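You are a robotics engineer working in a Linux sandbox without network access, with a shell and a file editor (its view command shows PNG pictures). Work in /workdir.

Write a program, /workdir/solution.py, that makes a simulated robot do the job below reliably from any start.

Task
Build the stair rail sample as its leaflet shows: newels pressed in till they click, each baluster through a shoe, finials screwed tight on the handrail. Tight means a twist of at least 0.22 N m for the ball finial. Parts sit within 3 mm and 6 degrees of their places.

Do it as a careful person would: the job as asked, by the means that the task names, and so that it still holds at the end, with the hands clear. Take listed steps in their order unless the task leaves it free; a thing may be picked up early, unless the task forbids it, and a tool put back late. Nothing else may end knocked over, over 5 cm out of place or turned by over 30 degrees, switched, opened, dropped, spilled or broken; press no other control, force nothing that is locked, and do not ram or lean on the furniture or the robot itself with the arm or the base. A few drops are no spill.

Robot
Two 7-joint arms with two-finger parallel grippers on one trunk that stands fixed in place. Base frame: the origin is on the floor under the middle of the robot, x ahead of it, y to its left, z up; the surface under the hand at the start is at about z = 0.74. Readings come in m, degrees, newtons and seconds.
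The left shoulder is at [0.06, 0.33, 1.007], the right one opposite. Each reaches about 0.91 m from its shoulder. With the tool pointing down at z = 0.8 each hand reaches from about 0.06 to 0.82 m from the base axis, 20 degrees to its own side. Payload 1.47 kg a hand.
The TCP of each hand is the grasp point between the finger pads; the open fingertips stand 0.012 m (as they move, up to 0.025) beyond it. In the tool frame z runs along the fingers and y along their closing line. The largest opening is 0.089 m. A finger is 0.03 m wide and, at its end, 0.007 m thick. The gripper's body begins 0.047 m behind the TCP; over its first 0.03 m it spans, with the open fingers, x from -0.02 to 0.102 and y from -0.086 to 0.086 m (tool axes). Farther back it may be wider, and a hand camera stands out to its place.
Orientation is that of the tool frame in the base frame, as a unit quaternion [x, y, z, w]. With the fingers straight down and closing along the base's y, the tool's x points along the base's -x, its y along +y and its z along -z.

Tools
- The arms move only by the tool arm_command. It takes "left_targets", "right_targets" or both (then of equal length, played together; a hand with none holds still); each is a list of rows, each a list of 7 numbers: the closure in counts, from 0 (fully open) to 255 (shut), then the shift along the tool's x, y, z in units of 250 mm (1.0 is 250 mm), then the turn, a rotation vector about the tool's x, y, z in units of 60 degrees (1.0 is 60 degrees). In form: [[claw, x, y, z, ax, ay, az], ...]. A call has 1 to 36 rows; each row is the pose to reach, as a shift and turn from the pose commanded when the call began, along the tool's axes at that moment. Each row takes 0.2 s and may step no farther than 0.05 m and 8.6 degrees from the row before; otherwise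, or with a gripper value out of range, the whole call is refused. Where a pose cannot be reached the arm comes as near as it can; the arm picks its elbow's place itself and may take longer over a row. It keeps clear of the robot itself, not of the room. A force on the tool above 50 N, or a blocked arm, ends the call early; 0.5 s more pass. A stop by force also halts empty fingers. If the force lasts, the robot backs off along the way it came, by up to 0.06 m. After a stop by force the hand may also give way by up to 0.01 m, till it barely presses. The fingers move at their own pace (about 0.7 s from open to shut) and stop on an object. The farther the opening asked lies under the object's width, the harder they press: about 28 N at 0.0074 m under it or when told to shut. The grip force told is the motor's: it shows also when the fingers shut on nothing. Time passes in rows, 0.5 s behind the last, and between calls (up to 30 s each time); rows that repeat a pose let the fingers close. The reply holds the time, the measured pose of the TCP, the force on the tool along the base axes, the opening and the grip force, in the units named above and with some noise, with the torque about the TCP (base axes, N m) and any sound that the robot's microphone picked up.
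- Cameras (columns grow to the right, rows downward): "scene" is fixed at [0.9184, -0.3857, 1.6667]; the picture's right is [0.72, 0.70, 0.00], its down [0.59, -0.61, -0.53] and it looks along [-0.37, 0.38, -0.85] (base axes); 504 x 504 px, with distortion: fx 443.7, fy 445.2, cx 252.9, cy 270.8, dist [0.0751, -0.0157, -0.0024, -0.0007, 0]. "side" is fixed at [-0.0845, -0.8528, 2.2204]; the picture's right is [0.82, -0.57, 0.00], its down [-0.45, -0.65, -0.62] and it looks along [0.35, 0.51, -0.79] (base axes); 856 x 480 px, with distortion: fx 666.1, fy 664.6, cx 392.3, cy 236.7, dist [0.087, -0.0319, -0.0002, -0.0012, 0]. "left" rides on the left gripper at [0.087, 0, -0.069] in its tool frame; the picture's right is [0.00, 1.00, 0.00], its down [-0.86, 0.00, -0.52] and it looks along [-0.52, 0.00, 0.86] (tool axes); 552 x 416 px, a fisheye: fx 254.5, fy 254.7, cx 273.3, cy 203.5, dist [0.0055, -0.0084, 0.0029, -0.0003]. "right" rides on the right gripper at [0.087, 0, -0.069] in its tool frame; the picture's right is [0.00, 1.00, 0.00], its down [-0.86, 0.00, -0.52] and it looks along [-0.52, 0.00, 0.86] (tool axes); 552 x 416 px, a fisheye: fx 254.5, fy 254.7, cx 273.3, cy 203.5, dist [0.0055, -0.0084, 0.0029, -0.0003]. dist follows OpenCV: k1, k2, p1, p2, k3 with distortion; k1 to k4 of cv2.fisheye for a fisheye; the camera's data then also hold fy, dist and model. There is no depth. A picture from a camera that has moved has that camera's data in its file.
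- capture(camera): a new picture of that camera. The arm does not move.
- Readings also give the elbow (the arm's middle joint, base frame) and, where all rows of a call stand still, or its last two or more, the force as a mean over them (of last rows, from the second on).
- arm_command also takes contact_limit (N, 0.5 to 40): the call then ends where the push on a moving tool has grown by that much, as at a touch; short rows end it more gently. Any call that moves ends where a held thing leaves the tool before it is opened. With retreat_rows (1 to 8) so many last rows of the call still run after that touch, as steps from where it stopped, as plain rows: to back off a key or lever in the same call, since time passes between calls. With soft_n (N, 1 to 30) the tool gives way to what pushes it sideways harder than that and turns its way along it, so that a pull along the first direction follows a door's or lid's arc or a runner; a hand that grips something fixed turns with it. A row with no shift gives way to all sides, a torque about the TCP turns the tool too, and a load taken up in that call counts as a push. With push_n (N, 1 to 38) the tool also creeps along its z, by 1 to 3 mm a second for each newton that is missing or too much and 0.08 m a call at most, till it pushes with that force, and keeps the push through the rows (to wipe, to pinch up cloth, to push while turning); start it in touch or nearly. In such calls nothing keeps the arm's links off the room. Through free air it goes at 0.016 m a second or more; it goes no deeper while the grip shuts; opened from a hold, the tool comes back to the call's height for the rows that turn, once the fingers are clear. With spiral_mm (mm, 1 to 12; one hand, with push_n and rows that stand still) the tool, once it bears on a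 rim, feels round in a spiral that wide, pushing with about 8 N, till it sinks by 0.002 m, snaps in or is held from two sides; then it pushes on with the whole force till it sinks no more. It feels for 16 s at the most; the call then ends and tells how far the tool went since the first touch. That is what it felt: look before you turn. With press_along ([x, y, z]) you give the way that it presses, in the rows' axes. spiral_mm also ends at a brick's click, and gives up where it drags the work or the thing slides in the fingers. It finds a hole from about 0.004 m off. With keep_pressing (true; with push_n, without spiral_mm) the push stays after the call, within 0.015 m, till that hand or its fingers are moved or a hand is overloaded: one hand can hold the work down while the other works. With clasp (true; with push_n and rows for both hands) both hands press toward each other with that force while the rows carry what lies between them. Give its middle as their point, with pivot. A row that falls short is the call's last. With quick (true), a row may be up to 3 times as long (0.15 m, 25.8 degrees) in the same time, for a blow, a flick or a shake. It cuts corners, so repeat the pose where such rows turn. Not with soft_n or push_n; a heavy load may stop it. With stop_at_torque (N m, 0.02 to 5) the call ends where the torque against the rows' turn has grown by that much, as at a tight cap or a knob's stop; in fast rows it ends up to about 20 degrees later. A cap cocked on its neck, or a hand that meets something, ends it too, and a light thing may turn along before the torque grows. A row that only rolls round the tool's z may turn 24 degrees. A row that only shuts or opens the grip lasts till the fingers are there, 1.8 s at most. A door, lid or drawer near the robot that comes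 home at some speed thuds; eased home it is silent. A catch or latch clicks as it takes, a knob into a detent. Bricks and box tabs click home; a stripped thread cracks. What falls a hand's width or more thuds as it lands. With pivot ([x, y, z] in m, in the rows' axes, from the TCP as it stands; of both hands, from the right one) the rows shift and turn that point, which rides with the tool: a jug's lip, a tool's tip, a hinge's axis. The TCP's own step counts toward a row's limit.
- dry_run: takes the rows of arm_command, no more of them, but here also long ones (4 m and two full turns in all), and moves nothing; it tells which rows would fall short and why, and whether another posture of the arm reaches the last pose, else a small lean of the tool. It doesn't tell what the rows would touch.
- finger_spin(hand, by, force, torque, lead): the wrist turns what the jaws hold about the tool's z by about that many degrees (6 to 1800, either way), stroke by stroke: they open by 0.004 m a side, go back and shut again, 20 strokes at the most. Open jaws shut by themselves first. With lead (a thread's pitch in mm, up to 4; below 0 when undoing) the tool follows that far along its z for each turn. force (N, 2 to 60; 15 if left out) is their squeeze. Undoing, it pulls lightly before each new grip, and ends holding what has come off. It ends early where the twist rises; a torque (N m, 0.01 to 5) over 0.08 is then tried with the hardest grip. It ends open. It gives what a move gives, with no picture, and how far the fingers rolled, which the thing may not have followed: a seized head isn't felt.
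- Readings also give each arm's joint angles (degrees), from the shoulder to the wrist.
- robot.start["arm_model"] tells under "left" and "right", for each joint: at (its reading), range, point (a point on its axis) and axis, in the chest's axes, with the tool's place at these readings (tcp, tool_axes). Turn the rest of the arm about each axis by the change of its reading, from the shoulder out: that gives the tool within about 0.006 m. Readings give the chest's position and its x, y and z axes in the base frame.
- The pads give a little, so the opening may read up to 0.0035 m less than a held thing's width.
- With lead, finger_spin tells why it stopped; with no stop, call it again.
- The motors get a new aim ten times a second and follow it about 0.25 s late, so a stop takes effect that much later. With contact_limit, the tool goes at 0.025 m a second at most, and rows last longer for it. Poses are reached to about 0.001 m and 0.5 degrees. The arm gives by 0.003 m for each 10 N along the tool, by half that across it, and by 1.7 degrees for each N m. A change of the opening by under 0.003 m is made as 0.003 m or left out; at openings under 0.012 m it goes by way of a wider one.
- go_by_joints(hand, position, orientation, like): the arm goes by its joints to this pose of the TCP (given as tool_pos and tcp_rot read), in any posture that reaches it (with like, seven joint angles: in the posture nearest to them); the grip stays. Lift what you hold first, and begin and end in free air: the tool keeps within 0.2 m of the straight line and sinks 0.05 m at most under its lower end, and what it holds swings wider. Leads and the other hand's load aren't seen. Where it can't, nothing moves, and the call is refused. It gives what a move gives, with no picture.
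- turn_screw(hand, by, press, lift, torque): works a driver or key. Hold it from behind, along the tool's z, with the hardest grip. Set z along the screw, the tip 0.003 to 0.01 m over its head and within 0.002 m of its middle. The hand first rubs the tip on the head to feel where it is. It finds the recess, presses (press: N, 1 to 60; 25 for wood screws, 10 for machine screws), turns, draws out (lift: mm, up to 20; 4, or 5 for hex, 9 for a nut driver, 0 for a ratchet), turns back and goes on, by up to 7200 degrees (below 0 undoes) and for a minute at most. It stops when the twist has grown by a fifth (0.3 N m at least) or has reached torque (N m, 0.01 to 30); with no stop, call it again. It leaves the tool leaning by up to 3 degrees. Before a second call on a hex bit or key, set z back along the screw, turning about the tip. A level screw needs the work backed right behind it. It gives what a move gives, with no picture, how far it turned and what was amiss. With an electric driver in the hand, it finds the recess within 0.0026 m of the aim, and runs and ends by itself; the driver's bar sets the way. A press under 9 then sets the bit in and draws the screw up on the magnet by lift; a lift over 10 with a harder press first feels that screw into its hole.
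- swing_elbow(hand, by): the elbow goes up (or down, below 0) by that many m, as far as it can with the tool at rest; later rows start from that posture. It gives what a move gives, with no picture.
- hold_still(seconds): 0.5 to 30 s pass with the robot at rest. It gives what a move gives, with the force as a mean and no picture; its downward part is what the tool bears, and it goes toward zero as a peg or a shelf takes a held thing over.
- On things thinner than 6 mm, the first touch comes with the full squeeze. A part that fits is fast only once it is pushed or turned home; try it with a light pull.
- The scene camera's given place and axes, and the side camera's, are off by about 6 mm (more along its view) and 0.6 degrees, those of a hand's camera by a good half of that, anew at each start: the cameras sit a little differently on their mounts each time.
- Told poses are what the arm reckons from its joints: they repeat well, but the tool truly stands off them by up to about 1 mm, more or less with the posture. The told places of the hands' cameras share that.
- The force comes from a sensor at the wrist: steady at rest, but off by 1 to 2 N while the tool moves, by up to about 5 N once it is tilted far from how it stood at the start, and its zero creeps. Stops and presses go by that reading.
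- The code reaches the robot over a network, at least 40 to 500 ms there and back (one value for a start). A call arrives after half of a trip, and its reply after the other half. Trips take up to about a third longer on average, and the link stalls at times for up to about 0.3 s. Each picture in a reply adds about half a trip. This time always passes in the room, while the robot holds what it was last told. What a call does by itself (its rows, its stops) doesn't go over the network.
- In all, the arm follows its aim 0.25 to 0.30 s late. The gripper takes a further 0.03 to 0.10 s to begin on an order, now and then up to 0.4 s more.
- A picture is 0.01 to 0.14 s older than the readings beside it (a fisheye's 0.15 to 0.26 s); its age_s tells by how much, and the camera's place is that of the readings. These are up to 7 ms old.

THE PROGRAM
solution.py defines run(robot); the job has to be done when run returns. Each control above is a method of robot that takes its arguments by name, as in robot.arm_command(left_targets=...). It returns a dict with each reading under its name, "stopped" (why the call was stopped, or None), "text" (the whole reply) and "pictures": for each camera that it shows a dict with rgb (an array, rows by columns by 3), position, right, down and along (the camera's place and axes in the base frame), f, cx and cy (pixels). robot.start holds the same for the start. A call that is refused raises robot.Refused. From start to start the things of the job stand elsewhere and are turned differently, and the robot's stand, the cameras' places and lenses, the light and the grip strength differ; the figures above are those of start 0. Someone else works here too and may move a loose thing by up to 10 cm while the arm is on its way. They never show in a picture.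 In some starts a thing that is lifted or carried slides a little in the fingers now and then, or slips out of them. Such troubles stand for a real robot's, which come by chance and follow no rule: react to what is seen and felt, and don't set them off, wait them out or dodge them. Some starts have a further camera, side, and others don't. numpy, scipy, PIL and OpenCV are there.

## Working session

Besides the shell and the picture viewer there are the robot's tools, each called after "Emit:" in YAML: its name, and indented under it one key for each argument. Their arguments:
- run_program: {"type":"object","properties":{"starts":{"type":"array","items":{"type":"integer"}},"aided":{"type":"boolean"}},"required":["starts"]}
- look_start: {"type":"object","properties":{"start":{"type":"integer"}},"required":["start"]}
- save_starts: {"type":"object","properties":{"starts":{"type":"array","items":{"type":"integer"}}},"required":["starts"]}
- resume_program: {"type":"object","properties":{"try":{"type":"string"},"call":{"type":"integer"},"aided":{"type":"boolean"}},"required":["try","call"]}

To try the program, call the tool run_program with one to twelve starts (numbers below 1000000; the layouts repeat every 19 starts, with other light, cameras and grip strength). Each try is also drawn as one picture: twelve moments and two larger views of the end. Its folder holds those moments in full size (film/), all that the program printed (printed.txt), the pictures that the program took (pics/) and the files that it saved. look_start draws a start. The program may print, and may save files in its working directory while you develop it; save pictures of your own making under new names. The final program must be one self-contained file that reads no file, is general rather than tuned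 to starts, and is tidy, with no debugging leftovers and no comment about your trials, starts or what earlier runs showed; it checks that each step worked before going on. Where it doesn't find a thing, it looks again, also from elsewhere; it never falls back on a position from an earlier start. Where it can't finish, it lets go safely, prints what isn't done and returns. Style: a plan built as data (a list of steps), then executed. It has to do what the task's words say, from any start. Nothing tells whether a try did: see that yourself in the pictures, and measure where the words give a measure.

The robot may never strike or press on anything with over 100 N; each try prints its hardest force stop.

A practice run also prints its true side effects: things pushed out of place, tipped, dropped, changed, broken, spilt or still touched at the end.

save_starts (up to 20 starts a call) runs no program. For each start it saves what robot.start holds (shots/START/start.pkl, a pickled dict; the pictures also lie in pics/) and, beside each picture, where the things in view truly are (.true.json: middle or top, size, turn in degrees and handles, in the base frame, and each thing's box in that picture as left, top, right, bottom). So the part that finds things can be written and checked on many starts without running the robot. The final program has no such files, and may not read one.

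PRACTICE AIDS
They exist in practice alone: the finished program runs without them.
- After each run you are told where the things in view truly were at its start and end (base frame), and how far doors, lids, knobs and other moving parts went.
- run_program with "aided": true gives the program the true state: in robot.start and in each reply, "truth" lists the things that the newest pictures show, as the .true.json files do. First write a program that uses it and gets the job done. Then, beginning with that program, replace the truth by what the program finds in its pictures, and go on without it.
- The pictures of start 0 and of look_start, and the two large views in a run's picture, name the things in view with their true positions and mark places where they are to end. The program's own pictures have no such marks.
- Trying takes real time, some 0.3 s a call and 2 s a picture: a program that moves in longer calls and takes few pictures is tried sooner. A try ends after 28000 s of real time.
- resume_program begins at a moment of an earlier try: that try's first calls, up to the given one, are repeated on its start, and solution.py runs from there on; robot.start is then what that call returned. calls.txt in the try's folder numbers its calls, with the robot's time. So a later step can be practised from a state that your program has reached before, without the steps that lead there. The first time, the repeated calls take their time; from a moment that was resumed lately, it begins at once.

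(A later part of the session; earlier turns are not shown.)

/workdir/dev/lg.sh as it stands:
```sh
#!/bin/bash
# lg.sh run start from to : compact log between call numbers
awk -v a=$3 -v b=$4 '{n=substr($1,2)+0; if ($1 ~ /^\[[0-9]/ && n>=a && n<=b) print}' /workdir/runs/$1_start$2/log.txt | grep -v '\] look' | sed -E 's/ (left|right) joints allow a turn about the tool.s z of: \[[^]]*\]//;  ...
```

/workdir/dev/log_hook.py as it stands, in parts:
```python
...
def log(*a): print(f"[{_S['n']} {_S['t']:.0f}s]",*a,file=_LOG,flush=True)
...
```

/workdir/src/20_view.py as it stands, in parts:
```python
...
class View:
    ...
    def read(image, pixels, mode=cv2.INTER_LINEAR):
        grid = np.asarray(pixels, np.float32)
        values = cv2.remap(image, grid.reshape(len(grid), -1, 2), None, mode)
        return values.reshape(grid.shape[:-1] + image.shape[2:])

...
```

```bash
cd /workdir; cat src/60_hand.py
```

```text
# ---------------------------------------------------------------- moving the hands

class Trouble(Exception):
    """Something did not go as planned; a fresh look and another try may mend it."""
    part, retries = None, 5


class Stuck(Trouble):
    """Trouble that another try would not mend."""
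    retries = 0


class Lost(Trouble):
    """A part is not where it was believed to be."""

    def __init__(self, part, how="is not where it was"):
        super().__init__(f"the {part.name} {how}")
        self.part = part


WIDEST = 0.0889
CAMERA = shift(0.08665, 0, -0.0693) @ turn("z", 90) @ turn("x", -31.13)


class Hand(Arm):
    """An arm at work: sends its moves, keeps its readings and takes its pictures.

    tool is the measured pose and aim the commanded one, both as its camera reckons them. way_out lists
    the poses through which the hand can leave a tight place.
    """

    def __init__(self, robot, name):
        super().__init__(name, robot.start)
        self.robot, self.side = robot, 1 if name == "left" else -1
        self.mount, self.colour, self.offset = np.eye(4), None, np.zeros(3)
        self.claw, self.way_out = 0, []
        self.held, self.grip, self.origin = None, None, None
        self.note(robot.start)

    def note(self, reply, way=None):
        """Takes in a reply; way is the (start, end) of the commanded move, where the aim is known to follow it."""
        def reading(key):
            return reply[f"{self.name}_{key}"]
        self.tool = frame(Rotation.from_quat(reading("tcp_rot")).as_matrix(), reading("tool_pos") + self.offset)
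        self.joints, self.opening = np.radians(reading("joint angles")), reading("grip_width")
        self.force, self.torque = np.array(reading("force")), np.array(reading("wrist_torque"))
        self.stopped, self.text = reply.get("stopped"), reply.get("text", "")
        if way is None:
            self.aim = self.tool
        else:
            self.aim = min(line(*way, 0.0002), key=lambda pose: distance(pose, self.tool)) if self.stopped else way[1]
        if self.held:
            part, self.held.pose = self.held, self.tool @ self.grip
            if self.opening < self.origin.width / 2 or "left the tool" in str(self.stopped):
                self.held, part.pose = None, self.origin.pose
                raise Lost(part, "slipped out of the fingers")

    def hold(self, part, origin):
        """Notes that the part is in the fingers, and the visit at which it was taken."""
        self.held, self.grip, self.origin = part, inverse(self.tool) @ part.pose, origin

    def play(self, poses, **options):
        """Runs through the poses, a row each, and tells whether it came to the end."""
        for first in range(0, len(poses), 36):
            some = np.array(poses[first:first + 36])
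            steps = inverse(self.aim) @ some
            rows = np.c_[np.full(len(steps), self.claw), steps[:, :3, 3] / 0.25,
                         Rotation.from_matrix(steps[:, :3, :3]).as_rotvec(degrees=True) / 60]
            reply = self.robot.arm_command(**{self.name + "_targets": rows.tolist()}, **options)
            self.note(reply, (self.aim, some[-1]))
            if self.stopped:
                return False
        return True

    def move(self, pose, step=0.015, **options):
        return self.play(line(self.aim, pose, step), **options)

    def open_to(self, opening):
        claw = int(np.clip(round(255 * (1 - opening / WIDEST)), 0, 255))
        if claw != self.claw:
            self.claw = claw
            self.play([self.aim])

    def wait(self, seconds=0.5):
        self.note(self.robot.hold_still(seconds=seconds), (self.aim, self.aim))

    def back_out(self):
        while self.way_out:
            self.move(self.way_out.pop(0), 0.01)

    def go(self, tool, joints, halvings=5):
        """One leg in joint space, halved where it bows far out or the robot refuses it; a short one goes in rows."""
        way = np.linspace(self.joints, joints, 11)
        tools = self.chain.forward(way)[0]
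        places = tools[:, :3, 3]
        bowed = np.linalg.norm(places - np.linspace(*places[[0, -1]], 11), axis=1).max() > 0.16 \
            or places[:, 2].min() < places[[0, -1], 2].min() - 0.035
        if bowed or not self._go_by_joints(tool, joints):
            if halvings:
                self.go(tools[5], way[5], halvings - 1)
                self.go(tool, joints, halvings - 1)
            else:
                self.move(tool)
        if self.stopped or distance(self.tool, tool) > 0.008:
            self.aim = self.tool
            raise Trouble(f"the {self.name} hand did not get through: {self.stopped}")

    def _go_by_joints(self, tool, joints):
        try:
            reply = self.robot.go_by_joints(
                hand=self.name, position=(tool[:3, 3] - self.offset).tolist(),
                orientation=Rotation.from_matrix(tool[:3, :3]).as_quat().tolist(), like=np.degrees(joints).tolist())
        except self.robot.Refused:
            return False
        self.note(reply, None if reply["stopped"] else (tool, tool))
        return True

    @property
    def load(self):
        """The boxes of what the hand holds, in its own frame, or None."""
        return self.held and placed(self.grip, self.held.shape.boxes)

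    def travel(self, stop, room):
        tries = (self.route(self.joints, stop.joints, self.opening, room, self.load, margin)
                 for margin in (0.02, 0.02, 0.015, 0.01))
        corners = next((corners for corners in tries if corners is not None), None)
        if corners is None:
            raise Trouble(f"no clear way for the {self.name} hand")
        for joints in corners[1:-1]:
            self.go(self.chain.forward(joints)[0][0], joints)
        self.go(*stop)

    def look(self):
        self.wait()
        picture = self.robot.capture(camera=self.name)["pictures"][self.name]
        seen = told_pose(picture) @ inverse(CAMERA)
        change = seen[:3, 3] - self.tool[:3, 3]
        self.offset, self.aim, self.tool = self.offset + change, shift(*change) @ self.aim, seen
        if self.held:
            self.held.pose = self.tool @ self.grip
        return View(picture, self.tool, self.opening, self.mount, self.colour)
```

```bash
cd /workdir; grep -n "TROUBLE\|== build_in\|== search" runs/018_start66/log.txt | cut -c1-150 | tail -14; n=$(grep -m1 "== build_in finial" runs/018_start66/log.txt | sed -E 's/^\[([0-9]+).*/\1/'); bash dev/lg.sh 018 66 $n $((n+55)) 330
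```

```text
285:[226 458s] == build_in knuckle baluster
316:[249 500s] == build_in knuckle baluster
352:[277 552s] == build_in twisted baluster
365:[287 571s] TROUBLE in take the twisted baluster slipped out of the fingers
366:[287 571s] TROUBLE in build_in the twisted baluster slipped out of the fingers
368:[287 571s] == search_for twisted baluster
414:[336 646s] == build_in twisted baluster
446:[360 719s] == build_in white newel
492:[398 788s] == build_in oak newel
539:[437 860s] == build_in white skirt
574:[463 924s] == build_in oak skirt
609:[489 985s] == build_in handrail
655:[529 1050s] == build_in finial
691:[556 1123s] TROUBLE in build_in the finial does not get tight
[529 1050s] == inspect handrail
[529 1050s] fit handrail moved [-0.93 -0.04 0. ] 0.1deg share 0.66/167 vs truth [0.44 0.61 -0. ] yaw 0.2 tilt 0.0/0
[529 1050s] == build_in finial
[529 1050s] #### direct_move finial -170 finial left lean 0 0 askew 0 w 35/45 cost 1.8 from [675.23 -23.94 740. ] to [512.71 264.92 970. ] 0s
[530 1054s] go_ r dJ2 J[-33 -35 -2 126 -1 89 -35] p [301.2 -501.4 1099.9] F [-0.3, 0.3, 0.3] M [-0.02, -0.04, 0.0] w 0.0624 
[530 1054s] == take left finial
[531 1055s] arm l 1r c126 d[0. 0. 0.] a0.0 p [300.2 501. 1099.8] F [-0.7, -0.5, -0.6] M [0.1, -0.08, 0.02] w 0.0449 
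[532 1058s] go_ l dJ1 J[-3 13 0 84 0 83 -38] p [603. 356.2 1068.7] F [-0.3, -0.2, -0.3] M [0.06, -0.02, 0.02] w 0.0449 
[533 1059s] go_ l dJ2 J[29 62 2 41 -2 78 -41] p [673.9 -22.6 854.9] F [-0.9, -0.4, -0.5] M [0.09, -0.12, 0.01] w 0.0449 
[535 1061s] fit finial moved [-0.13 -0.87 -0.08] 0.3deg share 0.60/92 vs truth [-18.9 -101.81 -0.16] yaw -41.8 tilt 0.0/0
[536 1063s] arm l 1r c126 d[0.58 0.93 -0.32] a0.3 p [674.9 -23.1 855.4] F [-0.3, -0.2, -0.4] M [0.05, -0.03, 0.02] w 0.0449 
[537 1067s] arm l 18r c126 d[0. 0. 70.] a0.0 {'contact_limit': 8} p [674.9 -24.1 785.2] F [-0.4, -0.4, -0.1] M [0.09, -0.04, 0.02] w 0.0449 
[538 1069s] arm l 1r c255 d[0. 0. 0.] a0.0 p [674.9 -24.1 785.5] F [-0.4, -0.3, -0.1] M [0.07, -0.04, 0.02] w 0.034 
[540 1070s] fit finial moved [-1.11 -0.32 0.12] 0.0deg share 0.31/141 vs truth [-20.01 -102.14 -0.04] yaw -41.8 tilt 0.0/0
[541 1072s] arm l 3r c255 d[0.38 -0.49 -24.44] a0.0 p [675.4 -24. 810. ] F [-0.6, 0.0, -0.8] M [0.02, -0.06, 0.02] w 0.034 
[542 1075s] go_ l dJ2 J[11 -4 -2 106 0 78 9] p [513.9 264.8 1063. ] F [-0.5, -0.1, -0.4] M [0.03, -0.05, 0.01] w 0.034 
[544 1076s] fit finial moved [0.55 -0.04 0.12] 0.1deg share 0.36/142 vs truth [-179.62 186.41 277.76] yaw 30.4 tilt 0.2/0
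[544 1076s] fit finial moved [0.92 -0.04 0.57] 0.3deg share 0.36/141 vs truth [-179.26 186.41 278.21] yaw 30.4 tilt 0.3/0
[544 1076s] fit finial moved [0.43 0.01 0.17] 0.0deg share 0.35/142 vs truth [-179.75 186.46 277.81] yaw 30.4 tilt 0.2/0
[544 1076s] fit base moved [-2.49 -2.24 0. ] 0.3deg share 0.76/99 vs truth [-1.63 -1.38 0.5 ] yaw 0.7 tilt 0.0/0
[544 1076s] fit white newel moved [0.4 0.1 -0. ] 1.2deg share 0.40/80 vs truth [-1.5 -1.51 -0.5 ] yaw 0.2 tilt 0.0/0
[544 1076s] == lower left
[545 1078s] arm l 1r c255 d[-3.08 1.55 0. ] a0.3 p [509.7 264.6 1063.1] F [-0.3, -0.1, -0.4] M [0.05, -0.02, 0.01] w 0.034 
[546 1083s] arm l 26r c255 d[-0.11 0.06 52. ] a0.0 {'contact_limit': 4} p [510.9 264.1 1024.9] F [2.1, -0.6, -1.2] M [-0.04, -0.16, 0.01] w 0.034 STOP touch@21
[546 1083s] == screw left
[547 1104s] fin l {'by': 1800, 'torque': 0.3, 'lead': 1.25} p [509.5 264.8 1025.1] F [-0.3, -0.1, 0.0] M [0.05, -0.02, 0.02] w 0.0 STOP the grip shut on nothing heard: thud, thud fingers rolled: 160.0 strokes: 2 stopped: the grip shut on nothing
[548 1106s] fin l {'by': 1800, 'torque': 0.3, 'lead': 1.25} p [509.5 264.8 1025.1] F [-0.2, 0.0, -0.1] M [0.02, -0.01, 0.02] w 0.0 STOP the jaws are shut, and hold nothing fingers rolled: 0.0 strokes: 0 stopped: the jaws are shut, and hold nothing
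[549 1108s] fin l {'by': 1800, 'torque': 0.3, 'lead': 1.25} p [509.5 264.8 1025.1] F [-0.1, 0.1, 0.0] M [0.01, 0.01, 0.02] w 0.0 STOP the jaws are shut, and hold nothing fingers rolled: 0.0 strokes: 0 stopped: the jaws are shut, and hold nothing
[550 1111s] fin l {'by': 1800, 'torque': 0.3, 'lead': 1.25} p [509.5 264.8 1025.1] F [-0.4, 0.0, -0.2] M [0.02, -0.03, 0.02] w 0.0 STOP the jaws are shut, and hold nothing fingers rolled: 0.0 strokes: 0 stopped: the jaws are shut, and hold nothing
[551 1113s] fin l {'by': 1800, 'torque': 0.3, 'lead': 1.25} p [509.5 264.8 1025.1] F [-0.2, 0.1, -0.2] M [0.01, 0.0, 0.02] w 0.0 STOP the jaws are shut, and hold nothing fingers rolled: 0.0 strokes: 0 stopped: the jaws are shut, and hold nothing
[552 1115s] fin l {'by': 1800, 'torque': 0.3, 'lead': 1.25} p [509.5 264.8 1025.1] F [-0.2, 0.3, -0.3] M [-0.02, 0.01, 0.02] w 0.0 STOP the jaws are shut, and hold nothing fingers rolled: 0.0 strokes: 0 stopped: the jaws are shut, and hold nothing
[553 1117s] fin l {'by': 1800, 'torque': 0.3, 'lead': 1.25} p [509.5 264.8 1025.1] F [-0.3, 0.1, -0.2] M [0.01, -0.02, 0.02] w 0.0 STOP the jaws are shut, and hold nothing fingers rolled: 0.0 strokes: 0 stopped: the jaws are shut, and hold nothing
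[554 1120s] fin l {'by': 1800, 'torque': 0.3, 'lead': 1.25} p [509.5 264.8 1025.1] F [-0.2, 0.0, 0.0] M [0.02, 0.0, 0.02] w 0.0 STOP the jaws are shut, and hold nothing fingers rolled: 0.0 strokes: 0 stopped: the jaws are shut, and hold nothing
[555 1121s] arm l 1r c126 d[0. 0. 0.] a0.0 p [509.5 264.9 1025.1] F [-0.2, -0.1, -0.1] M [0.04, 0.0, 0.02] w 0.0452 
[556 1123s] arm l 8r c126 d[-0. 0. -70.] a0.0 p [509.2 264.9 1095.5] F [0.0, 0.2, -0.4] M [-0.01, 0.02, 0.01] w 0.0452 
[556 1123s] TROUBLE in build_in the finial does not get tight
[556 1123s] == clear_hands
[557 1126s] go_ l dJ2 J[-34 -35 -1 126 -1 89 -35] p [300.1 501.2 1099.7] F [-0.1, 0.0, -0.4] M [0.04, 0.0, 0.01] w 0.0452 
[557 1126s] end cpu 201.31281333
```

View /workdir/runs/018_start66/film.png

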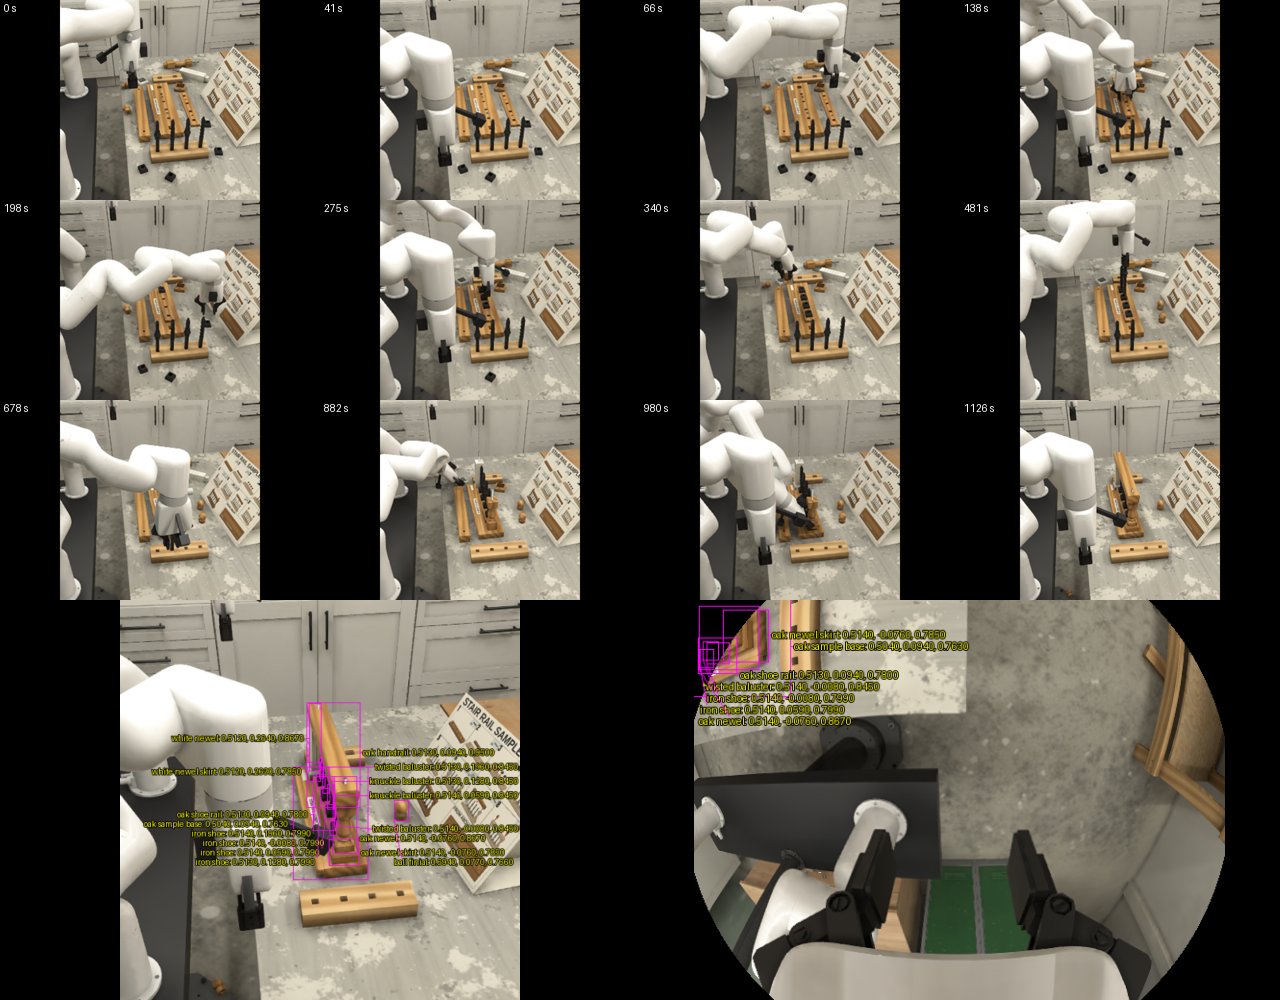

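```bash
cd /workdir; cat > /tmp/fs.py <<'E'
import glob,re
for f in sorted(glob.glob('/workdir/runs/01[3568]_start*/log.txt')):
    L=open(f).read().splitlines()
    for i,l in enumerate(L):
        if '== screw' in l:
            j=max(k for k in range(i) if '== lower' in L[k])
            arms=[x for x in L[j:i] if '] arm' in x]
            hover=float(re.search(r' p \[([^\]]*)\]',arms[0]).group(1).split()[2]); F0=eval(re.search(r' F (\[[^\]]*\])',arms[0]).group(1))
            z=float(re.search(r' p \[([^\]]*)\]',arms[-1]).group(1).split()[2]); F=eval(re.search(r' F (\[[^\]]*\])',arms[-1]).group(1))
            nw=[x for x in L[j-3:j] if 'newel' in x and 'fit' in x]
            bs=[x for x in L[j-4:j] if 'base' in x and 'fit' in x]
            g=lambda x:' '.join(re.search(r'share (\S+) vs truth \[([^\]]*)\]',x[0]).group(0).replace('vs truth','').replace('share','').split()) if x and 'vs truth' in x[0] else ''
            fin=[re.search(r'rolled: (\S+)',x).group(1) for x in L[i:i+5] if '] fin' in x]
            print(f[14:25],len(arms),'left %.1f'%(z-hover+48),[round(a-b,1) for a,b in zip(F,F0)],'| base',g(bs),'| newel',g(nw),fin)
E
python3 /tmp/fs.py
```

```text
013_start22 6 left 7.0 [-0.2, 0.1, 0.9] | base 0.77/101 [-1.17 -0.01 0.5 ] | newel 0.52/96 [ 2.44 -0.4 -0.5 ] ['1060.0', '900.0', '207.0']
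013_start22 2 left 8.0 [0.8, -0.1, 0.8] | base 0.80/101 [-1.32 0.26 0.5 ] | newel 0.35/103 [ 0.32 -0.12 -0.5 ] ['1110.0', '900.0', '133.0']
013_start23 2 left 8.2 [0.6, 0.1, 0.7] | base 0.82/102 [-2.35 -2.25 0.5 ] | newel 0.47/87 [-1.71 -1.22 -0.5 ] ['1070.0', '900.0', '189.0']
013_start23 2 left 8.6 [0.2, -0.2, 0.6] | base 0.80/101 [-1.07 -0.95 0.5 ] | newel 0.37/104 [ 0.24 0.36 -0.5 ] ['1030.0', '900.0', '232.0']
013_start26 6 left 7.0 [0.8, -0.3, 0.9] | base 0.78/102 [-1.92 0.02 0.5 ] | newel 0.57/100 [ 0.88 0.16 -0.5 ] ['1070.0', '900.0', '189.0']
013_start26 2 left 8.1 [0.4, -0.5, 0.8] | base 0.81/100 [-3.09 -0.14 0.5 ] | newel 0.40/98 [-1.07 -1.08 -0.5 ] ['1030.0', '900.0', '232.0']
013_start30 2 left 8.4 [-0.5, 0.0, 1.1] | base 0.77/102 [1.58 0.89 0.5 ] | newel 0.55/83 [ 2.69 -0.19 -0.5 ] ['1068.0', '910.0', '187.0']
013_start30 2 left 9.0 [2.6, 1.5, 0.3] | base 0.80/102 [-1.43 -1.71 0.5 ] | newel 0.42/105 [-0.19 -1.74 -0.5 ] ['1020.0', '900.0', '233.0']
013_start31 6 left 7.6 [0.1, 0.0, 0.3] | base 0.79/101 [-0.99 0.75 0.5 ] | newel 0.47/116 [ 2.55 0.8 -0.5 ] ['1060.0', '900.0', '207.0']
013_start31 2 left 8.3 [2.3, -0.7, 0.7] | base 0.83/102 [-3.04 -0.64 0.5 ] | newel 0.39/111 [-0.31 -1.34 -0.5 ] ['1030.0', '900.0', '232.0']
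013_start33 16 left 7.7 [0.0, -0.2, 0.5] | base 0.56/99 [0.71 0.62 0.5 ] | newel 0.49/15 [-0.32 3.21 -0.5 ] ['1130.0', '900.0', '140.0']
013_start33 2 left 8.4 [-0.1, 0.8, 0.1] | base 0.58/124 [ 1.42 -3.26 0.5 ] | newel 0.35/98 [-0.83 -0.21 -0.5 ] ['1110.0', '890.0', '133.0']
013_start35 2 left 8.5 [0.2, 0.0, 0.7] | base 0.82/102 [-2.24 -0.85 0.5 ] | newel 0.67/101 [ 0.1 -0.64 -0.5 ] ['1080.0', '900.0', '183.0']
013_start35 2 left 7.7 [0.2, 0.5, 0.6] | base 0.77/101 [-2.6 1.25 0.5 ] | newel 0.32/103 [-0.51 1.41 -0.5 ] ['1040.0', '900.0', '234.0']
013_start36 2 left 7.6 [0.4, -0.4, 0.6] | base 0.78/99 [-1.09 -0.35 0.5 ] | newel 0.59/98 [ 1.06 -0.49 -0.5 ] ['1070.0', '900.0', '189.0']
013_start36 2 left 8.8 [0.0, 0.2, 0.8] | base 0.65/99 [-1.63 2.83 0.5 ] | newel 0.60/15 [-0.29 1.73 -0.5 ] ['1110.0', '900.0', '133.0']
013_start37 6 left 7.8 [0.5, -0.2, 0.5] | base 0.78/101 [-2.82 -2.06 0.5 ] | newel 0.55/101 [ 0.64 -1.93 -0.5 ] ['1070.0', '900.0', '206.0']
013_start37 2 left 7.5 [-0.2, -0.2, 1.0] | base 0.60/127 [-2.24 0.71 0.5 ] | newel 0.34/100 [-1.26 -0.39 -0.5 ] ['1020.0', '900.0', '242.0']
015_start39 6 left 8.5 [0.3, 0.1, 1.1] | base 0.80/101 [-2.07 -0.19 0.5 ] | newel 0.58/104 [ 1.2 -0.33 -0.5 ] ['1060.0', '900.0', '206.0']
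015_start39 2 left 7.6 [0.1, -0.3, 0.6] | base 0.66/101 [-1.36 1.34 0.5 ] | newel 0.59/16 [ 0.94 0.15 -0.5 ] ['1120.0', '900.0', '132.0']
015_start40 2 left 8.2 [3.7, -1.2, 0.4] | base 0.76/102 [-0.42 0.22 0.5 ] | newel 0.45/105 [ 0.52 -0.75 -0.5 ] ['1080.0', '900.0', '188.0']
015_start40 2 left 8.1 [0.4, -0.3, 1.0] | base 0.82/101 [-2.43 -0.82 0.5 ] | newel 0.32/114 [-1.74 -1.37 -0.5 ] ['1040.0', '900.0', '230.0']
015_start41 2 left 8.7 [2.7, -0.7, 0.3] | base 0.81/102 [-0.61 -1.61 0.5 ] | newel 0.52/82 [ 0.97 -1.79 -0.5 ] ['1060.0', '900.0', '206.0']
015_start41 2 left 7.4 [1.5, 0.0, 0.5] | base 0.80/102 [-2.79 -0.03 0.5 ] | newel 0.38/106 [-1.41 -0.09 -0.5 ] ['1020.0', '900.0', '231.0']
015_start42 2 left 8.0 [-0.3, -0.3, 0.8] | base 0.76/102 [-3.58 0.76 0.5 ] | newel 0.57/105 [-0.22 0.38 -0.5 ] ['1070.0', '900.0', '189.0']
015_start42 2 left 7.8 [0.0, -0.3, 0.7] | base 0.77/100 [-1.89 1.05 0.5 ] | newel 0.37/97 [-0.2 0.63 -0.5 ] ['1030.0', '900.0', '233.0']
015_start43 2 left 8.6 [0.2, 0.2, 0.3] | base 0.81/101 [-0.9 -0.74 0.5 ] | newel 0.55/118 [ 2.1 -0.57 -0.5 ] ['1020.0', '890.0', '257.0']
015_start43 2 left 7.6 [0.1, -0.2, 0.6] | base 0.74/103 [-1.04 -0.74 0.5 ] | newel 0.33/119 [ 0.64 -0.13 -0.5 ] ['1050.0', '900.0', '231.0']
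015_start44 4 left 7.9 [2.9, -0.8, 1.0] | base 0.76/100 [-2.14 1.52 0.5 ] | newel 0.45/89 [-1.91 0.57 -0.5 ] ['1070.0', '900.0', '189.0']
015_start44 2 left 8.7 [1.1, -0.8, 0.5] | base 0.77/103 [-2.07 1.62 0.5 ] | newel 0.39/113 [-0.32 1.06 -0.5 ] ['1110.0', '910.0', '139.0']
015_start45 6 left 7.9 [0.5, 0.2, 0.8] | base 0.79/101 [-1.43 -1.07 0.5 ] | newel 0.60/98 [ 0.24 -1.22 -0.5 ] ['1070.0', '900.0', '207.0']
015_start45 2 left 8.2 [0.4, 0.2, 0.6] | base 0.78/101 [-1.27 -0.38 0.5 ] | newel 0.36/105 [-0.9 -0.63 -0.5 ] ['1030.0', '900.0', '233.0']
015_start46 6 left 7.2 [-0.2, -0.2, 0.7] | base 0.76/102 [-1.16 -0.15 0.5 ] | newel 0.47/116 [ 2.2 -0.11 -0.5 ] ['1070.0', '900.0', '206.0']
015_start46 2 left 9.2 [0.0, 0.4, 0.6] | base 0.59/101 [-1.68 2.2 0.5 ] | newel 0.54/16 [-0.92 2.08 -0.5 ] ['1130.0', '900.0', '133.0']
015_start47 2 left 8.2 [4.7, -1.3, 0.3] | base 0.81/102 [-1.37 -1.54 0.5 ] | newel 0.48/89 [-0.74 -2.55 -0.5 ] ['1060.0', '900.0', '206.0']
015_start47 2 left 8.5 [-0.5, 0.2, 0.3] | base 0.63/131 [-0.68 -1.1 0.5 ] | newel 0.33/100 [-1.32 -1.98 -0.5 ] ['1020.0', '900.0', '239.0']
015_start48 6 left 8.3 [0.7, -0.9, 0.2] | base 0.80/103 [-0.14 -0.12 0.5 ] | newel 0.63/101 [ 2.51 -0.68 -0.5 ] ['1070.0', '900.0', '183.0']
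015_start48 2 left 8.5 [0.5, 0.0, 0.5] | base 0.82/102 [-0.74 -0.64 0.5 ] | newel 0.42/104 [ 0.55 -1.24 -0.5 ] ['1030.0', '900.0', '238.0']
015_start49 2 left 7.8 [-0.1, 0.2, 0.4] | base 0.77/100 [-1.82 0.18 0.5 ] | newel 0.55/102 [ 0.52 -0.2 -0.5 ] ['1070.0', '900.0', '189.0']
015_start49 6 left 7.2 [0.0, -0.2, 0.4] | base 0.60/99 [1.65 2.12 0.5 ] | newel 0.52/16 [ 2.96 0.77 -0.5 ] ['1110.0', '900.0', '138.0']
016_start50 2 left 8.6 [0.1, -0.1, 0.3] | base 0.82/101 [-1.01 0.15 0.5 ] | newel 0.62/100 [ 1.72 0.34 -0.5 ] ['1060.0', '900.0', '207.0']
016_start50 2 left 7.1 [0.3, 0.2, 0.8] | base 0.82/101 [-3.66 0.39 0.5 ] | newel 0.36/102 [-1.24 0.41 -0.5 ] ['1040.0', '890.0', '233.0']
016_start53 2 left 7.2 [0.8, 0.2, 0.2] | base 0.80/100 [-2.62 -0.93 0.5 ] | newel 0.44/82 [-1.59 -0.94 -0.5 ] ['1070.0', '900.0', '183.0']
016_start53 2 left 7.5 [0.6, -1.4, 0.8] | base 0.57/99 [-1.07 2.8 0.5 ] | newel 0.55/15 [ 0.15 1.74 -0.5 ] ['1120.0', '900.0', '133.0']
016_start55 2 left 8.3 [4.4, -1.0, 0.2] | base 0.78/99 [-1.86 1.27 0.5 ] | newel 0.48/83 [-1.24 1.51 -0.5 ] ['1070.0', '900.0', '189.0']
016_start55 2 left 7.5 [0.9, 0.1, 0.4] | base 0.73/103 [-1.49 -1.52 0.5 ] | newel 0.30/103 [ 0.72 -2.19 -0.5 ] ['1020.0', '900.0', '231.0']
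016_start56 2 left 8.1 [3.7, -0.5, 0.5] | base 0.80/101 [-1.88 -1.27 0.5 ] | newel 0.56/86 [-1.01 -1.36 -0.5 ] ['1070.0', '900.0', '206.0']
016_start56 2 left 8.5 [1.2, -0.1, 0.5] | base 0.81/104 [-0.45 0.87 0.5 ] | newel 0.40/99 [ 1.12 0.79 -0.5 ] ['1020.0', '900.0', '239.0']
016_start58 2 left 7.7 [-0.8, -0.3, 0.6] | base 0.81/102 [-3.2 -0.84 0.5 ] | newel 0.58/103 [ 0.31 -1.55 -0.5 ] ['1060.0', '900.0', '214.0']
016_start58 2 left 8.6 [0.1, -0.3, 0.7] | base 0.81/103 [-2.19 1.4 0.5 ] | newel 0.37/105 [ 0.58 1.06 -0.5 ] ['1030.0', '900.0', '232.0']
016_start59 2 left 7.8 [0.6, -0.4, 0.7] | base 0.76/102 [-2.23 0.4 0.5 ] | newel 0.57/101 [-0.3 -0.31 -0.5 ] ['1080.0', '900.0', '196.0']
016_start59 2 left 7.5 [0.4, 0.1, 0.9] | base 0.83/100 [-3.64 1.03 0.5 ] | newel 0.34/108 [-0.9 0.68 -0.5 ] ['1050.0', '890.0', '208.0']
016_start60 2 left 8.8 [0.1, 0.3, 1.0] | base 0.82/100 [-2.66 -1.75 0.5 ] | newel 0.54/100 [ 0.17 -0.94 -0.5 ] ['1060.0', '900.0', '206.0']
016_start60 2 left 7.1 [0.9, 0.2, 0.6] | base 0.59/149 [0.42 0.36 0.5 ] | newel 0.53/15 [ 0.26 0.69 -0.5 ] ['1110.0', '900.0', '132.0']
016_start61 6 left 7.7 [0.0, -0.6, 0.4] | base 0.79/101 [-2.05 0.49 0.5 ] | newel 0.52/103 [ 0.77 -0.15 -0.5 ] ['1070.0', '900.0', '182.0']
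016_start61 2 left 8.4 [0.1, -0.1, 0.6] | base 0.81/103 [-0.65 0.57 0.5 ] | newel 0.38/117 [ 1.06 0.34 -0.5 ] ['1030.0', '900.0', '232.0']
018_start62 2 left 8.1 [0.8, 0.9, -0.4] | base 0.71/102 [-3.78 -1.66 0.5 ] | newel 0.31/104 [-3.69 -1.6 -0.5 ] ['1020.0', '890.0', '369.0']
018_start62 2 left 7.2 [-0.4, -0.6, 0.3] | base 0.70/104 [-3.42 -0.56 0.5 ] | newel 0.22/107 [-1.69 0.19 -0.5 ] ['1050.0', '900.0', '207.0']
018_start63 2 left 7.5 [-0.1, 0.1, 1.2] | base 0.77/101 [ 0.11 -0.73 0.5 ] | newel 0.50/88 [ 0.28 -0.56 -0.5 ] ['1070.0', '900.0', '189.0']
018_start63 10 left 7.9 [0.2, -0.4, 0.4] | base 0.59/126 [0.45 1. 0.5 ] | newel 0.30/98 [ 0.68 -0.49 -0.5 ] ['1020.0', '900.0', '242.0']
018_start64 6 left 8.1 [-0.4, 0.1, 0.4] | base 0.76/101 [-2.25 0.12 0.5 ] | newel 0.57/101 [ 1.18 -0.05 -0.5 ] ['1070.0', '900.0', '183.0']
018_start64 2 left 7.6 [-0.1, 0.3, 0.2] | base 0.78/102 [-1.93 0.15 0.5 ] | newel 0.38/103 [ 0.47 0.22 -0.5 ] ['1030.0', '900.0', '239.0']
018_start65 2 left 7.0 [0.7, -0.6, 0.4] | base 0.73/99 [-0.86 2.48 0.5 ] | newel 0.43/80 [ 0.5 2.06 -0.5 ] ['1070.0', '900.0', '189.0']
018_start65 2 left 8.0 [0.2, -0.6, 0.8] | base 0.76/101 [-1.76 -1.63 0.5 ] | newel 0.31/100 [ 0.29 -1.59 -0.5 ] ['1040.0', '900.0', '231.0']
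018_start66 2 left 9.8 [2.4, -0.5, -0.8] | base 0.76/99 [-1.63 -1.38 0.5 ] | newel 0.40/80 [-1.5 -1.51 -0.5 ] ['160.0', '0.0', '0.0', '0.0']
018_start67 2 left 10.1 [-0.6, -0.5, 0.0] | base 0.80/100 [-0.73 -1.7 0.5 ] | newel 0.57/87 [ 2.06 -1.38 -0.5 ] ['1070.0', '900.0', '183.0']
018_start67 2 left 7.8 [0.0, -0.1, 0.7] | base 0.79/101 [-2.01 0.07 0.5 ] | newel 0.37/102 [-0.4 0.93 -0.5 ] ['1030.0', '900.0', '232.0']
018_start68 2 left 8.0 [2.5, 0.2, 0.2] | base 0.79/99 [-1.9 0.35 0.5 ] | newel 0.45/80 [-1.78 0.01 -0.5 ] ['1130.0', '900.0', '126.0']
018_start68 2 left 6.9 [-0.1, 0.2, 0.2] | base 0.71/101 [-0.99 -0.39 0.5 ] | newel 0.30/103 [ 1.61 -0.81 -0.5 ] ['1020.0', '900.0', '232.0']
018_start69 2 left 8.4 [3.5, 1.4, 0.8] | base 0.82/102 [-2.44 -1.68 0.5 ] | newel 0.51/100 [-0.9 -2.16 -0.5 ] ['1060.0', '900.0', '211.0']
018_start69 2 left 8.0 [0.5, 0.2, 0.8] | base 0.77/102 [-0.29 0.2 0.5 ] | newel 0.34/99 [ 1.26 0.6 -0.5 ] ['1040.0', '890.0', '230.0']
018_start70 4 left 7.9 [3.4, -0.2, 0.8] | base 0.81/101 [-1.26 -1.58 0.5 ] | newel 0.49/84 [-1.32 -1.44 -0.5 ] ['1070.0', '900.0', '188.0']
018_start71 6 left 7.5 [0.2, 0.1, 0.6] | base 0.61/358 [-0.64 0.56 0.5 ] | newel 0.56/101 [ 0.98 0.19 -0.5 ] ['1040.0', '900.0', '214.0']
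018_start71 2 left 8.3 [0.4, 0.7, 0.2] | base 0.59/144 [-0.06 -4.1 0.5 ] | newel 0.34/99 [-0.87 -0.57 -0.5 ] ['1100.0', '900.0', '134.0']
018_start72 6 left 8.3 [0.5, -0.1, 0.4] | base 0.80/102 [-2.56 0.32 0.5 ] | newel 0.59/104 [ 0.19 0.05 -0.5 ] ['1070.0', '900.0', '183.0']
018_start72 2 left 6.4 [0.3, 0.1, 0.5] | base 0.73/103 [-0.71 -1.17 0.5 ] | newel 0.30/101 [ 1.49 -1.85 -0.5 ] ['1030.0', '900.0', '207.0']
018_start73 2 left 8.3 [2.5, -0.7, 0.1] | base 0.76/102 [-1.3 0.03 0.5 ] | newel 0.36/102 [ 0.31 -0.34 -0.5 ] ['1080.0', '900.0', '206.0']
018_start73 2 left 7.9 [0.8, -0.3, 0.3] | base 0.77/101 [-2.09 1.78 0.5 ] | newel 0.32/115 [-0.87 1.25 -0.5 ] ['1040.0', '900.0', '211.0']
```

```bash
cd /workdir; grep -n "TROUBLE\|== build_in\|== search\|####.*finial" runs/018_start70/log.txt | cut -c1-190 | sed -n 5,70p
```

```text
111:[104 188s] TROUBLE in build_in the shoe slipped out of the fingers
113:[104 188s] == search_for shoe
167:[156 256s] == build_in shoe
196:[176 302s] == build_in shoe
224:[195 332s] == build_in shoe
235:[203 347s] TROUBLE in take the shoe is not where it was
236:[203 347s] TROUBLE in build_in the shoe is not where it was
239:[204 349s] == search_for shoe
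288:[252 411s] == build_in shoe
318:[273 455s] #### direct_move finial -170 NONE 0s
319:[273 455s] #### detour finial -170 finial left lean -12 -12 askew 0 w 35/45 cost 1.9 from [462.27 409.16 756.57] to [706.01 224.7  756.57] 34s
345:[293 518s] #### direct_move finial -170 NONE 0s
346:[293 518s] #### detour finial -170 finial left lean 48 -40 askew 0 w 35/45 cost 3.1 from [706.01 224.7  756.57] to [710.45 191.42 740.  ] 7s
360:[304 540s] TROUBLE in put_down the finial slipped out of the fingers
362:[304 540s] == search_for finial
410:[352 598s] #### direct_move finial -170 NONE 0s
411:[352 598s] #### detour finial -170 finial left lean -33 55 askew 0 w 35/45 cost 2.7 from [565.5  452.23 756.57] to [733.96 165.55 740.  ] 8s
436:[371 657s] #### direct_move finial -170 finial left lean 0 0 askew 0 w 35/45 cost 1.6 from [733.96 165.55 740.  ] to [576.81 252.59 970.  ] 0s
437:[371 657s] #### direct_move finial 170 NONE 0s
438:[371 657s] #### detour finial 170 NONE 8s
439:[371 657s] #### direct_move finial 170 NONE 0s
440:[371 657s] #### detour finial 170 NONE 8s
472:[390 717s] == build_in twisted baluster
506:[416 767s] == build_in knuckle baluster
538:[440 805s] == build_in knuckle baluster
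571:[465 845s] == build_in twisted baluster
602:[488 880s] == build_in white newel
651:[529 956s] == build_in oak newel
704:[573 1029s] == build_in white skirt
737:[597 1082s] == build_in oak skirt
770:[621 1135s] == build_in handrail
814:[659 1189s] == build_in finial
815:[659 1189s] #### direct_move finial -170 finial left lean 0 0 askew 0 w 35/45 cost 1.6 from [733.96 165.55 740.  ] to [579.14 250.91 970.  ] 0s
850:[685 1383s] == build_in finial
851:[685 1383s] #### direct_move finial 170 NONE 0s
852:[685 1383s] #### detour finial 170 NONE 2s
853:[685 1383s] #### direct_move finial 170 NONE 0s
854:[685 1383s] #### detour finial 170 NONE 2s
856:[686 1387s] TROUBLE in build_in the finial cannot be brought to its place as it lay
858:[686 1387s] == search_for finial
902:[740 1453s] == build_in finial
903:[740 1453s] #### direct_move finial 170 NONE 0s
904:[740 1453s] #### detour finial 170 NONE 2s
905:[740 1453s] #### direct_move finial 170 NONE 0s
906:[740 1453s] #### detour finial 170 NONE 2s
909:[742 1480s] TROUBLE in build_in the finial cannot be brought to its place as it lay
911:[742 1480s] == search_for finial
952:[793 1543s] == build_in finial
953:[793 1543s] #### direct_move finial 170 NONE 0s
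954:[793 1543s] #### detour finial 170 NONE 2s
955:[793 1543s] #### direct_move finial 170 NONE 0s
956:[793 1543s] #### detour finial 170 NONE 1s
959:[795 1568s] TROUBLE in build_in the finial cannot be brought to its place as it lay
961:[795 1568s] == search_for finial
1001:[845 1631s] == build_in finial
1002:[845 1631s] #### direct_move finial 170 NONE 0s
1003:[845 1631s] #### detour finial 170 NONE 2s
1004:[845 1631s] #### direct_move finial 170 NONE 0s
1005:[845 1631s] #### detour finial 170 NONE 2s
1008:[847 1658s] TROUBLE in build_in the finial cannot be brought to its place as it lay
1010:[847 1658s] == search_for finial
1049:[895 1718s] == build_in finial
1050:[895 1718s] #### direct_move finial 170 NONE 0s
1051:[895 1718s] #### detour finial 170 NONE 2s
1052:[895 1718s] #### direct_move finial 170 NONE 0s
1053:[895 1718s] #### detour finial 170 NONE 2s
```

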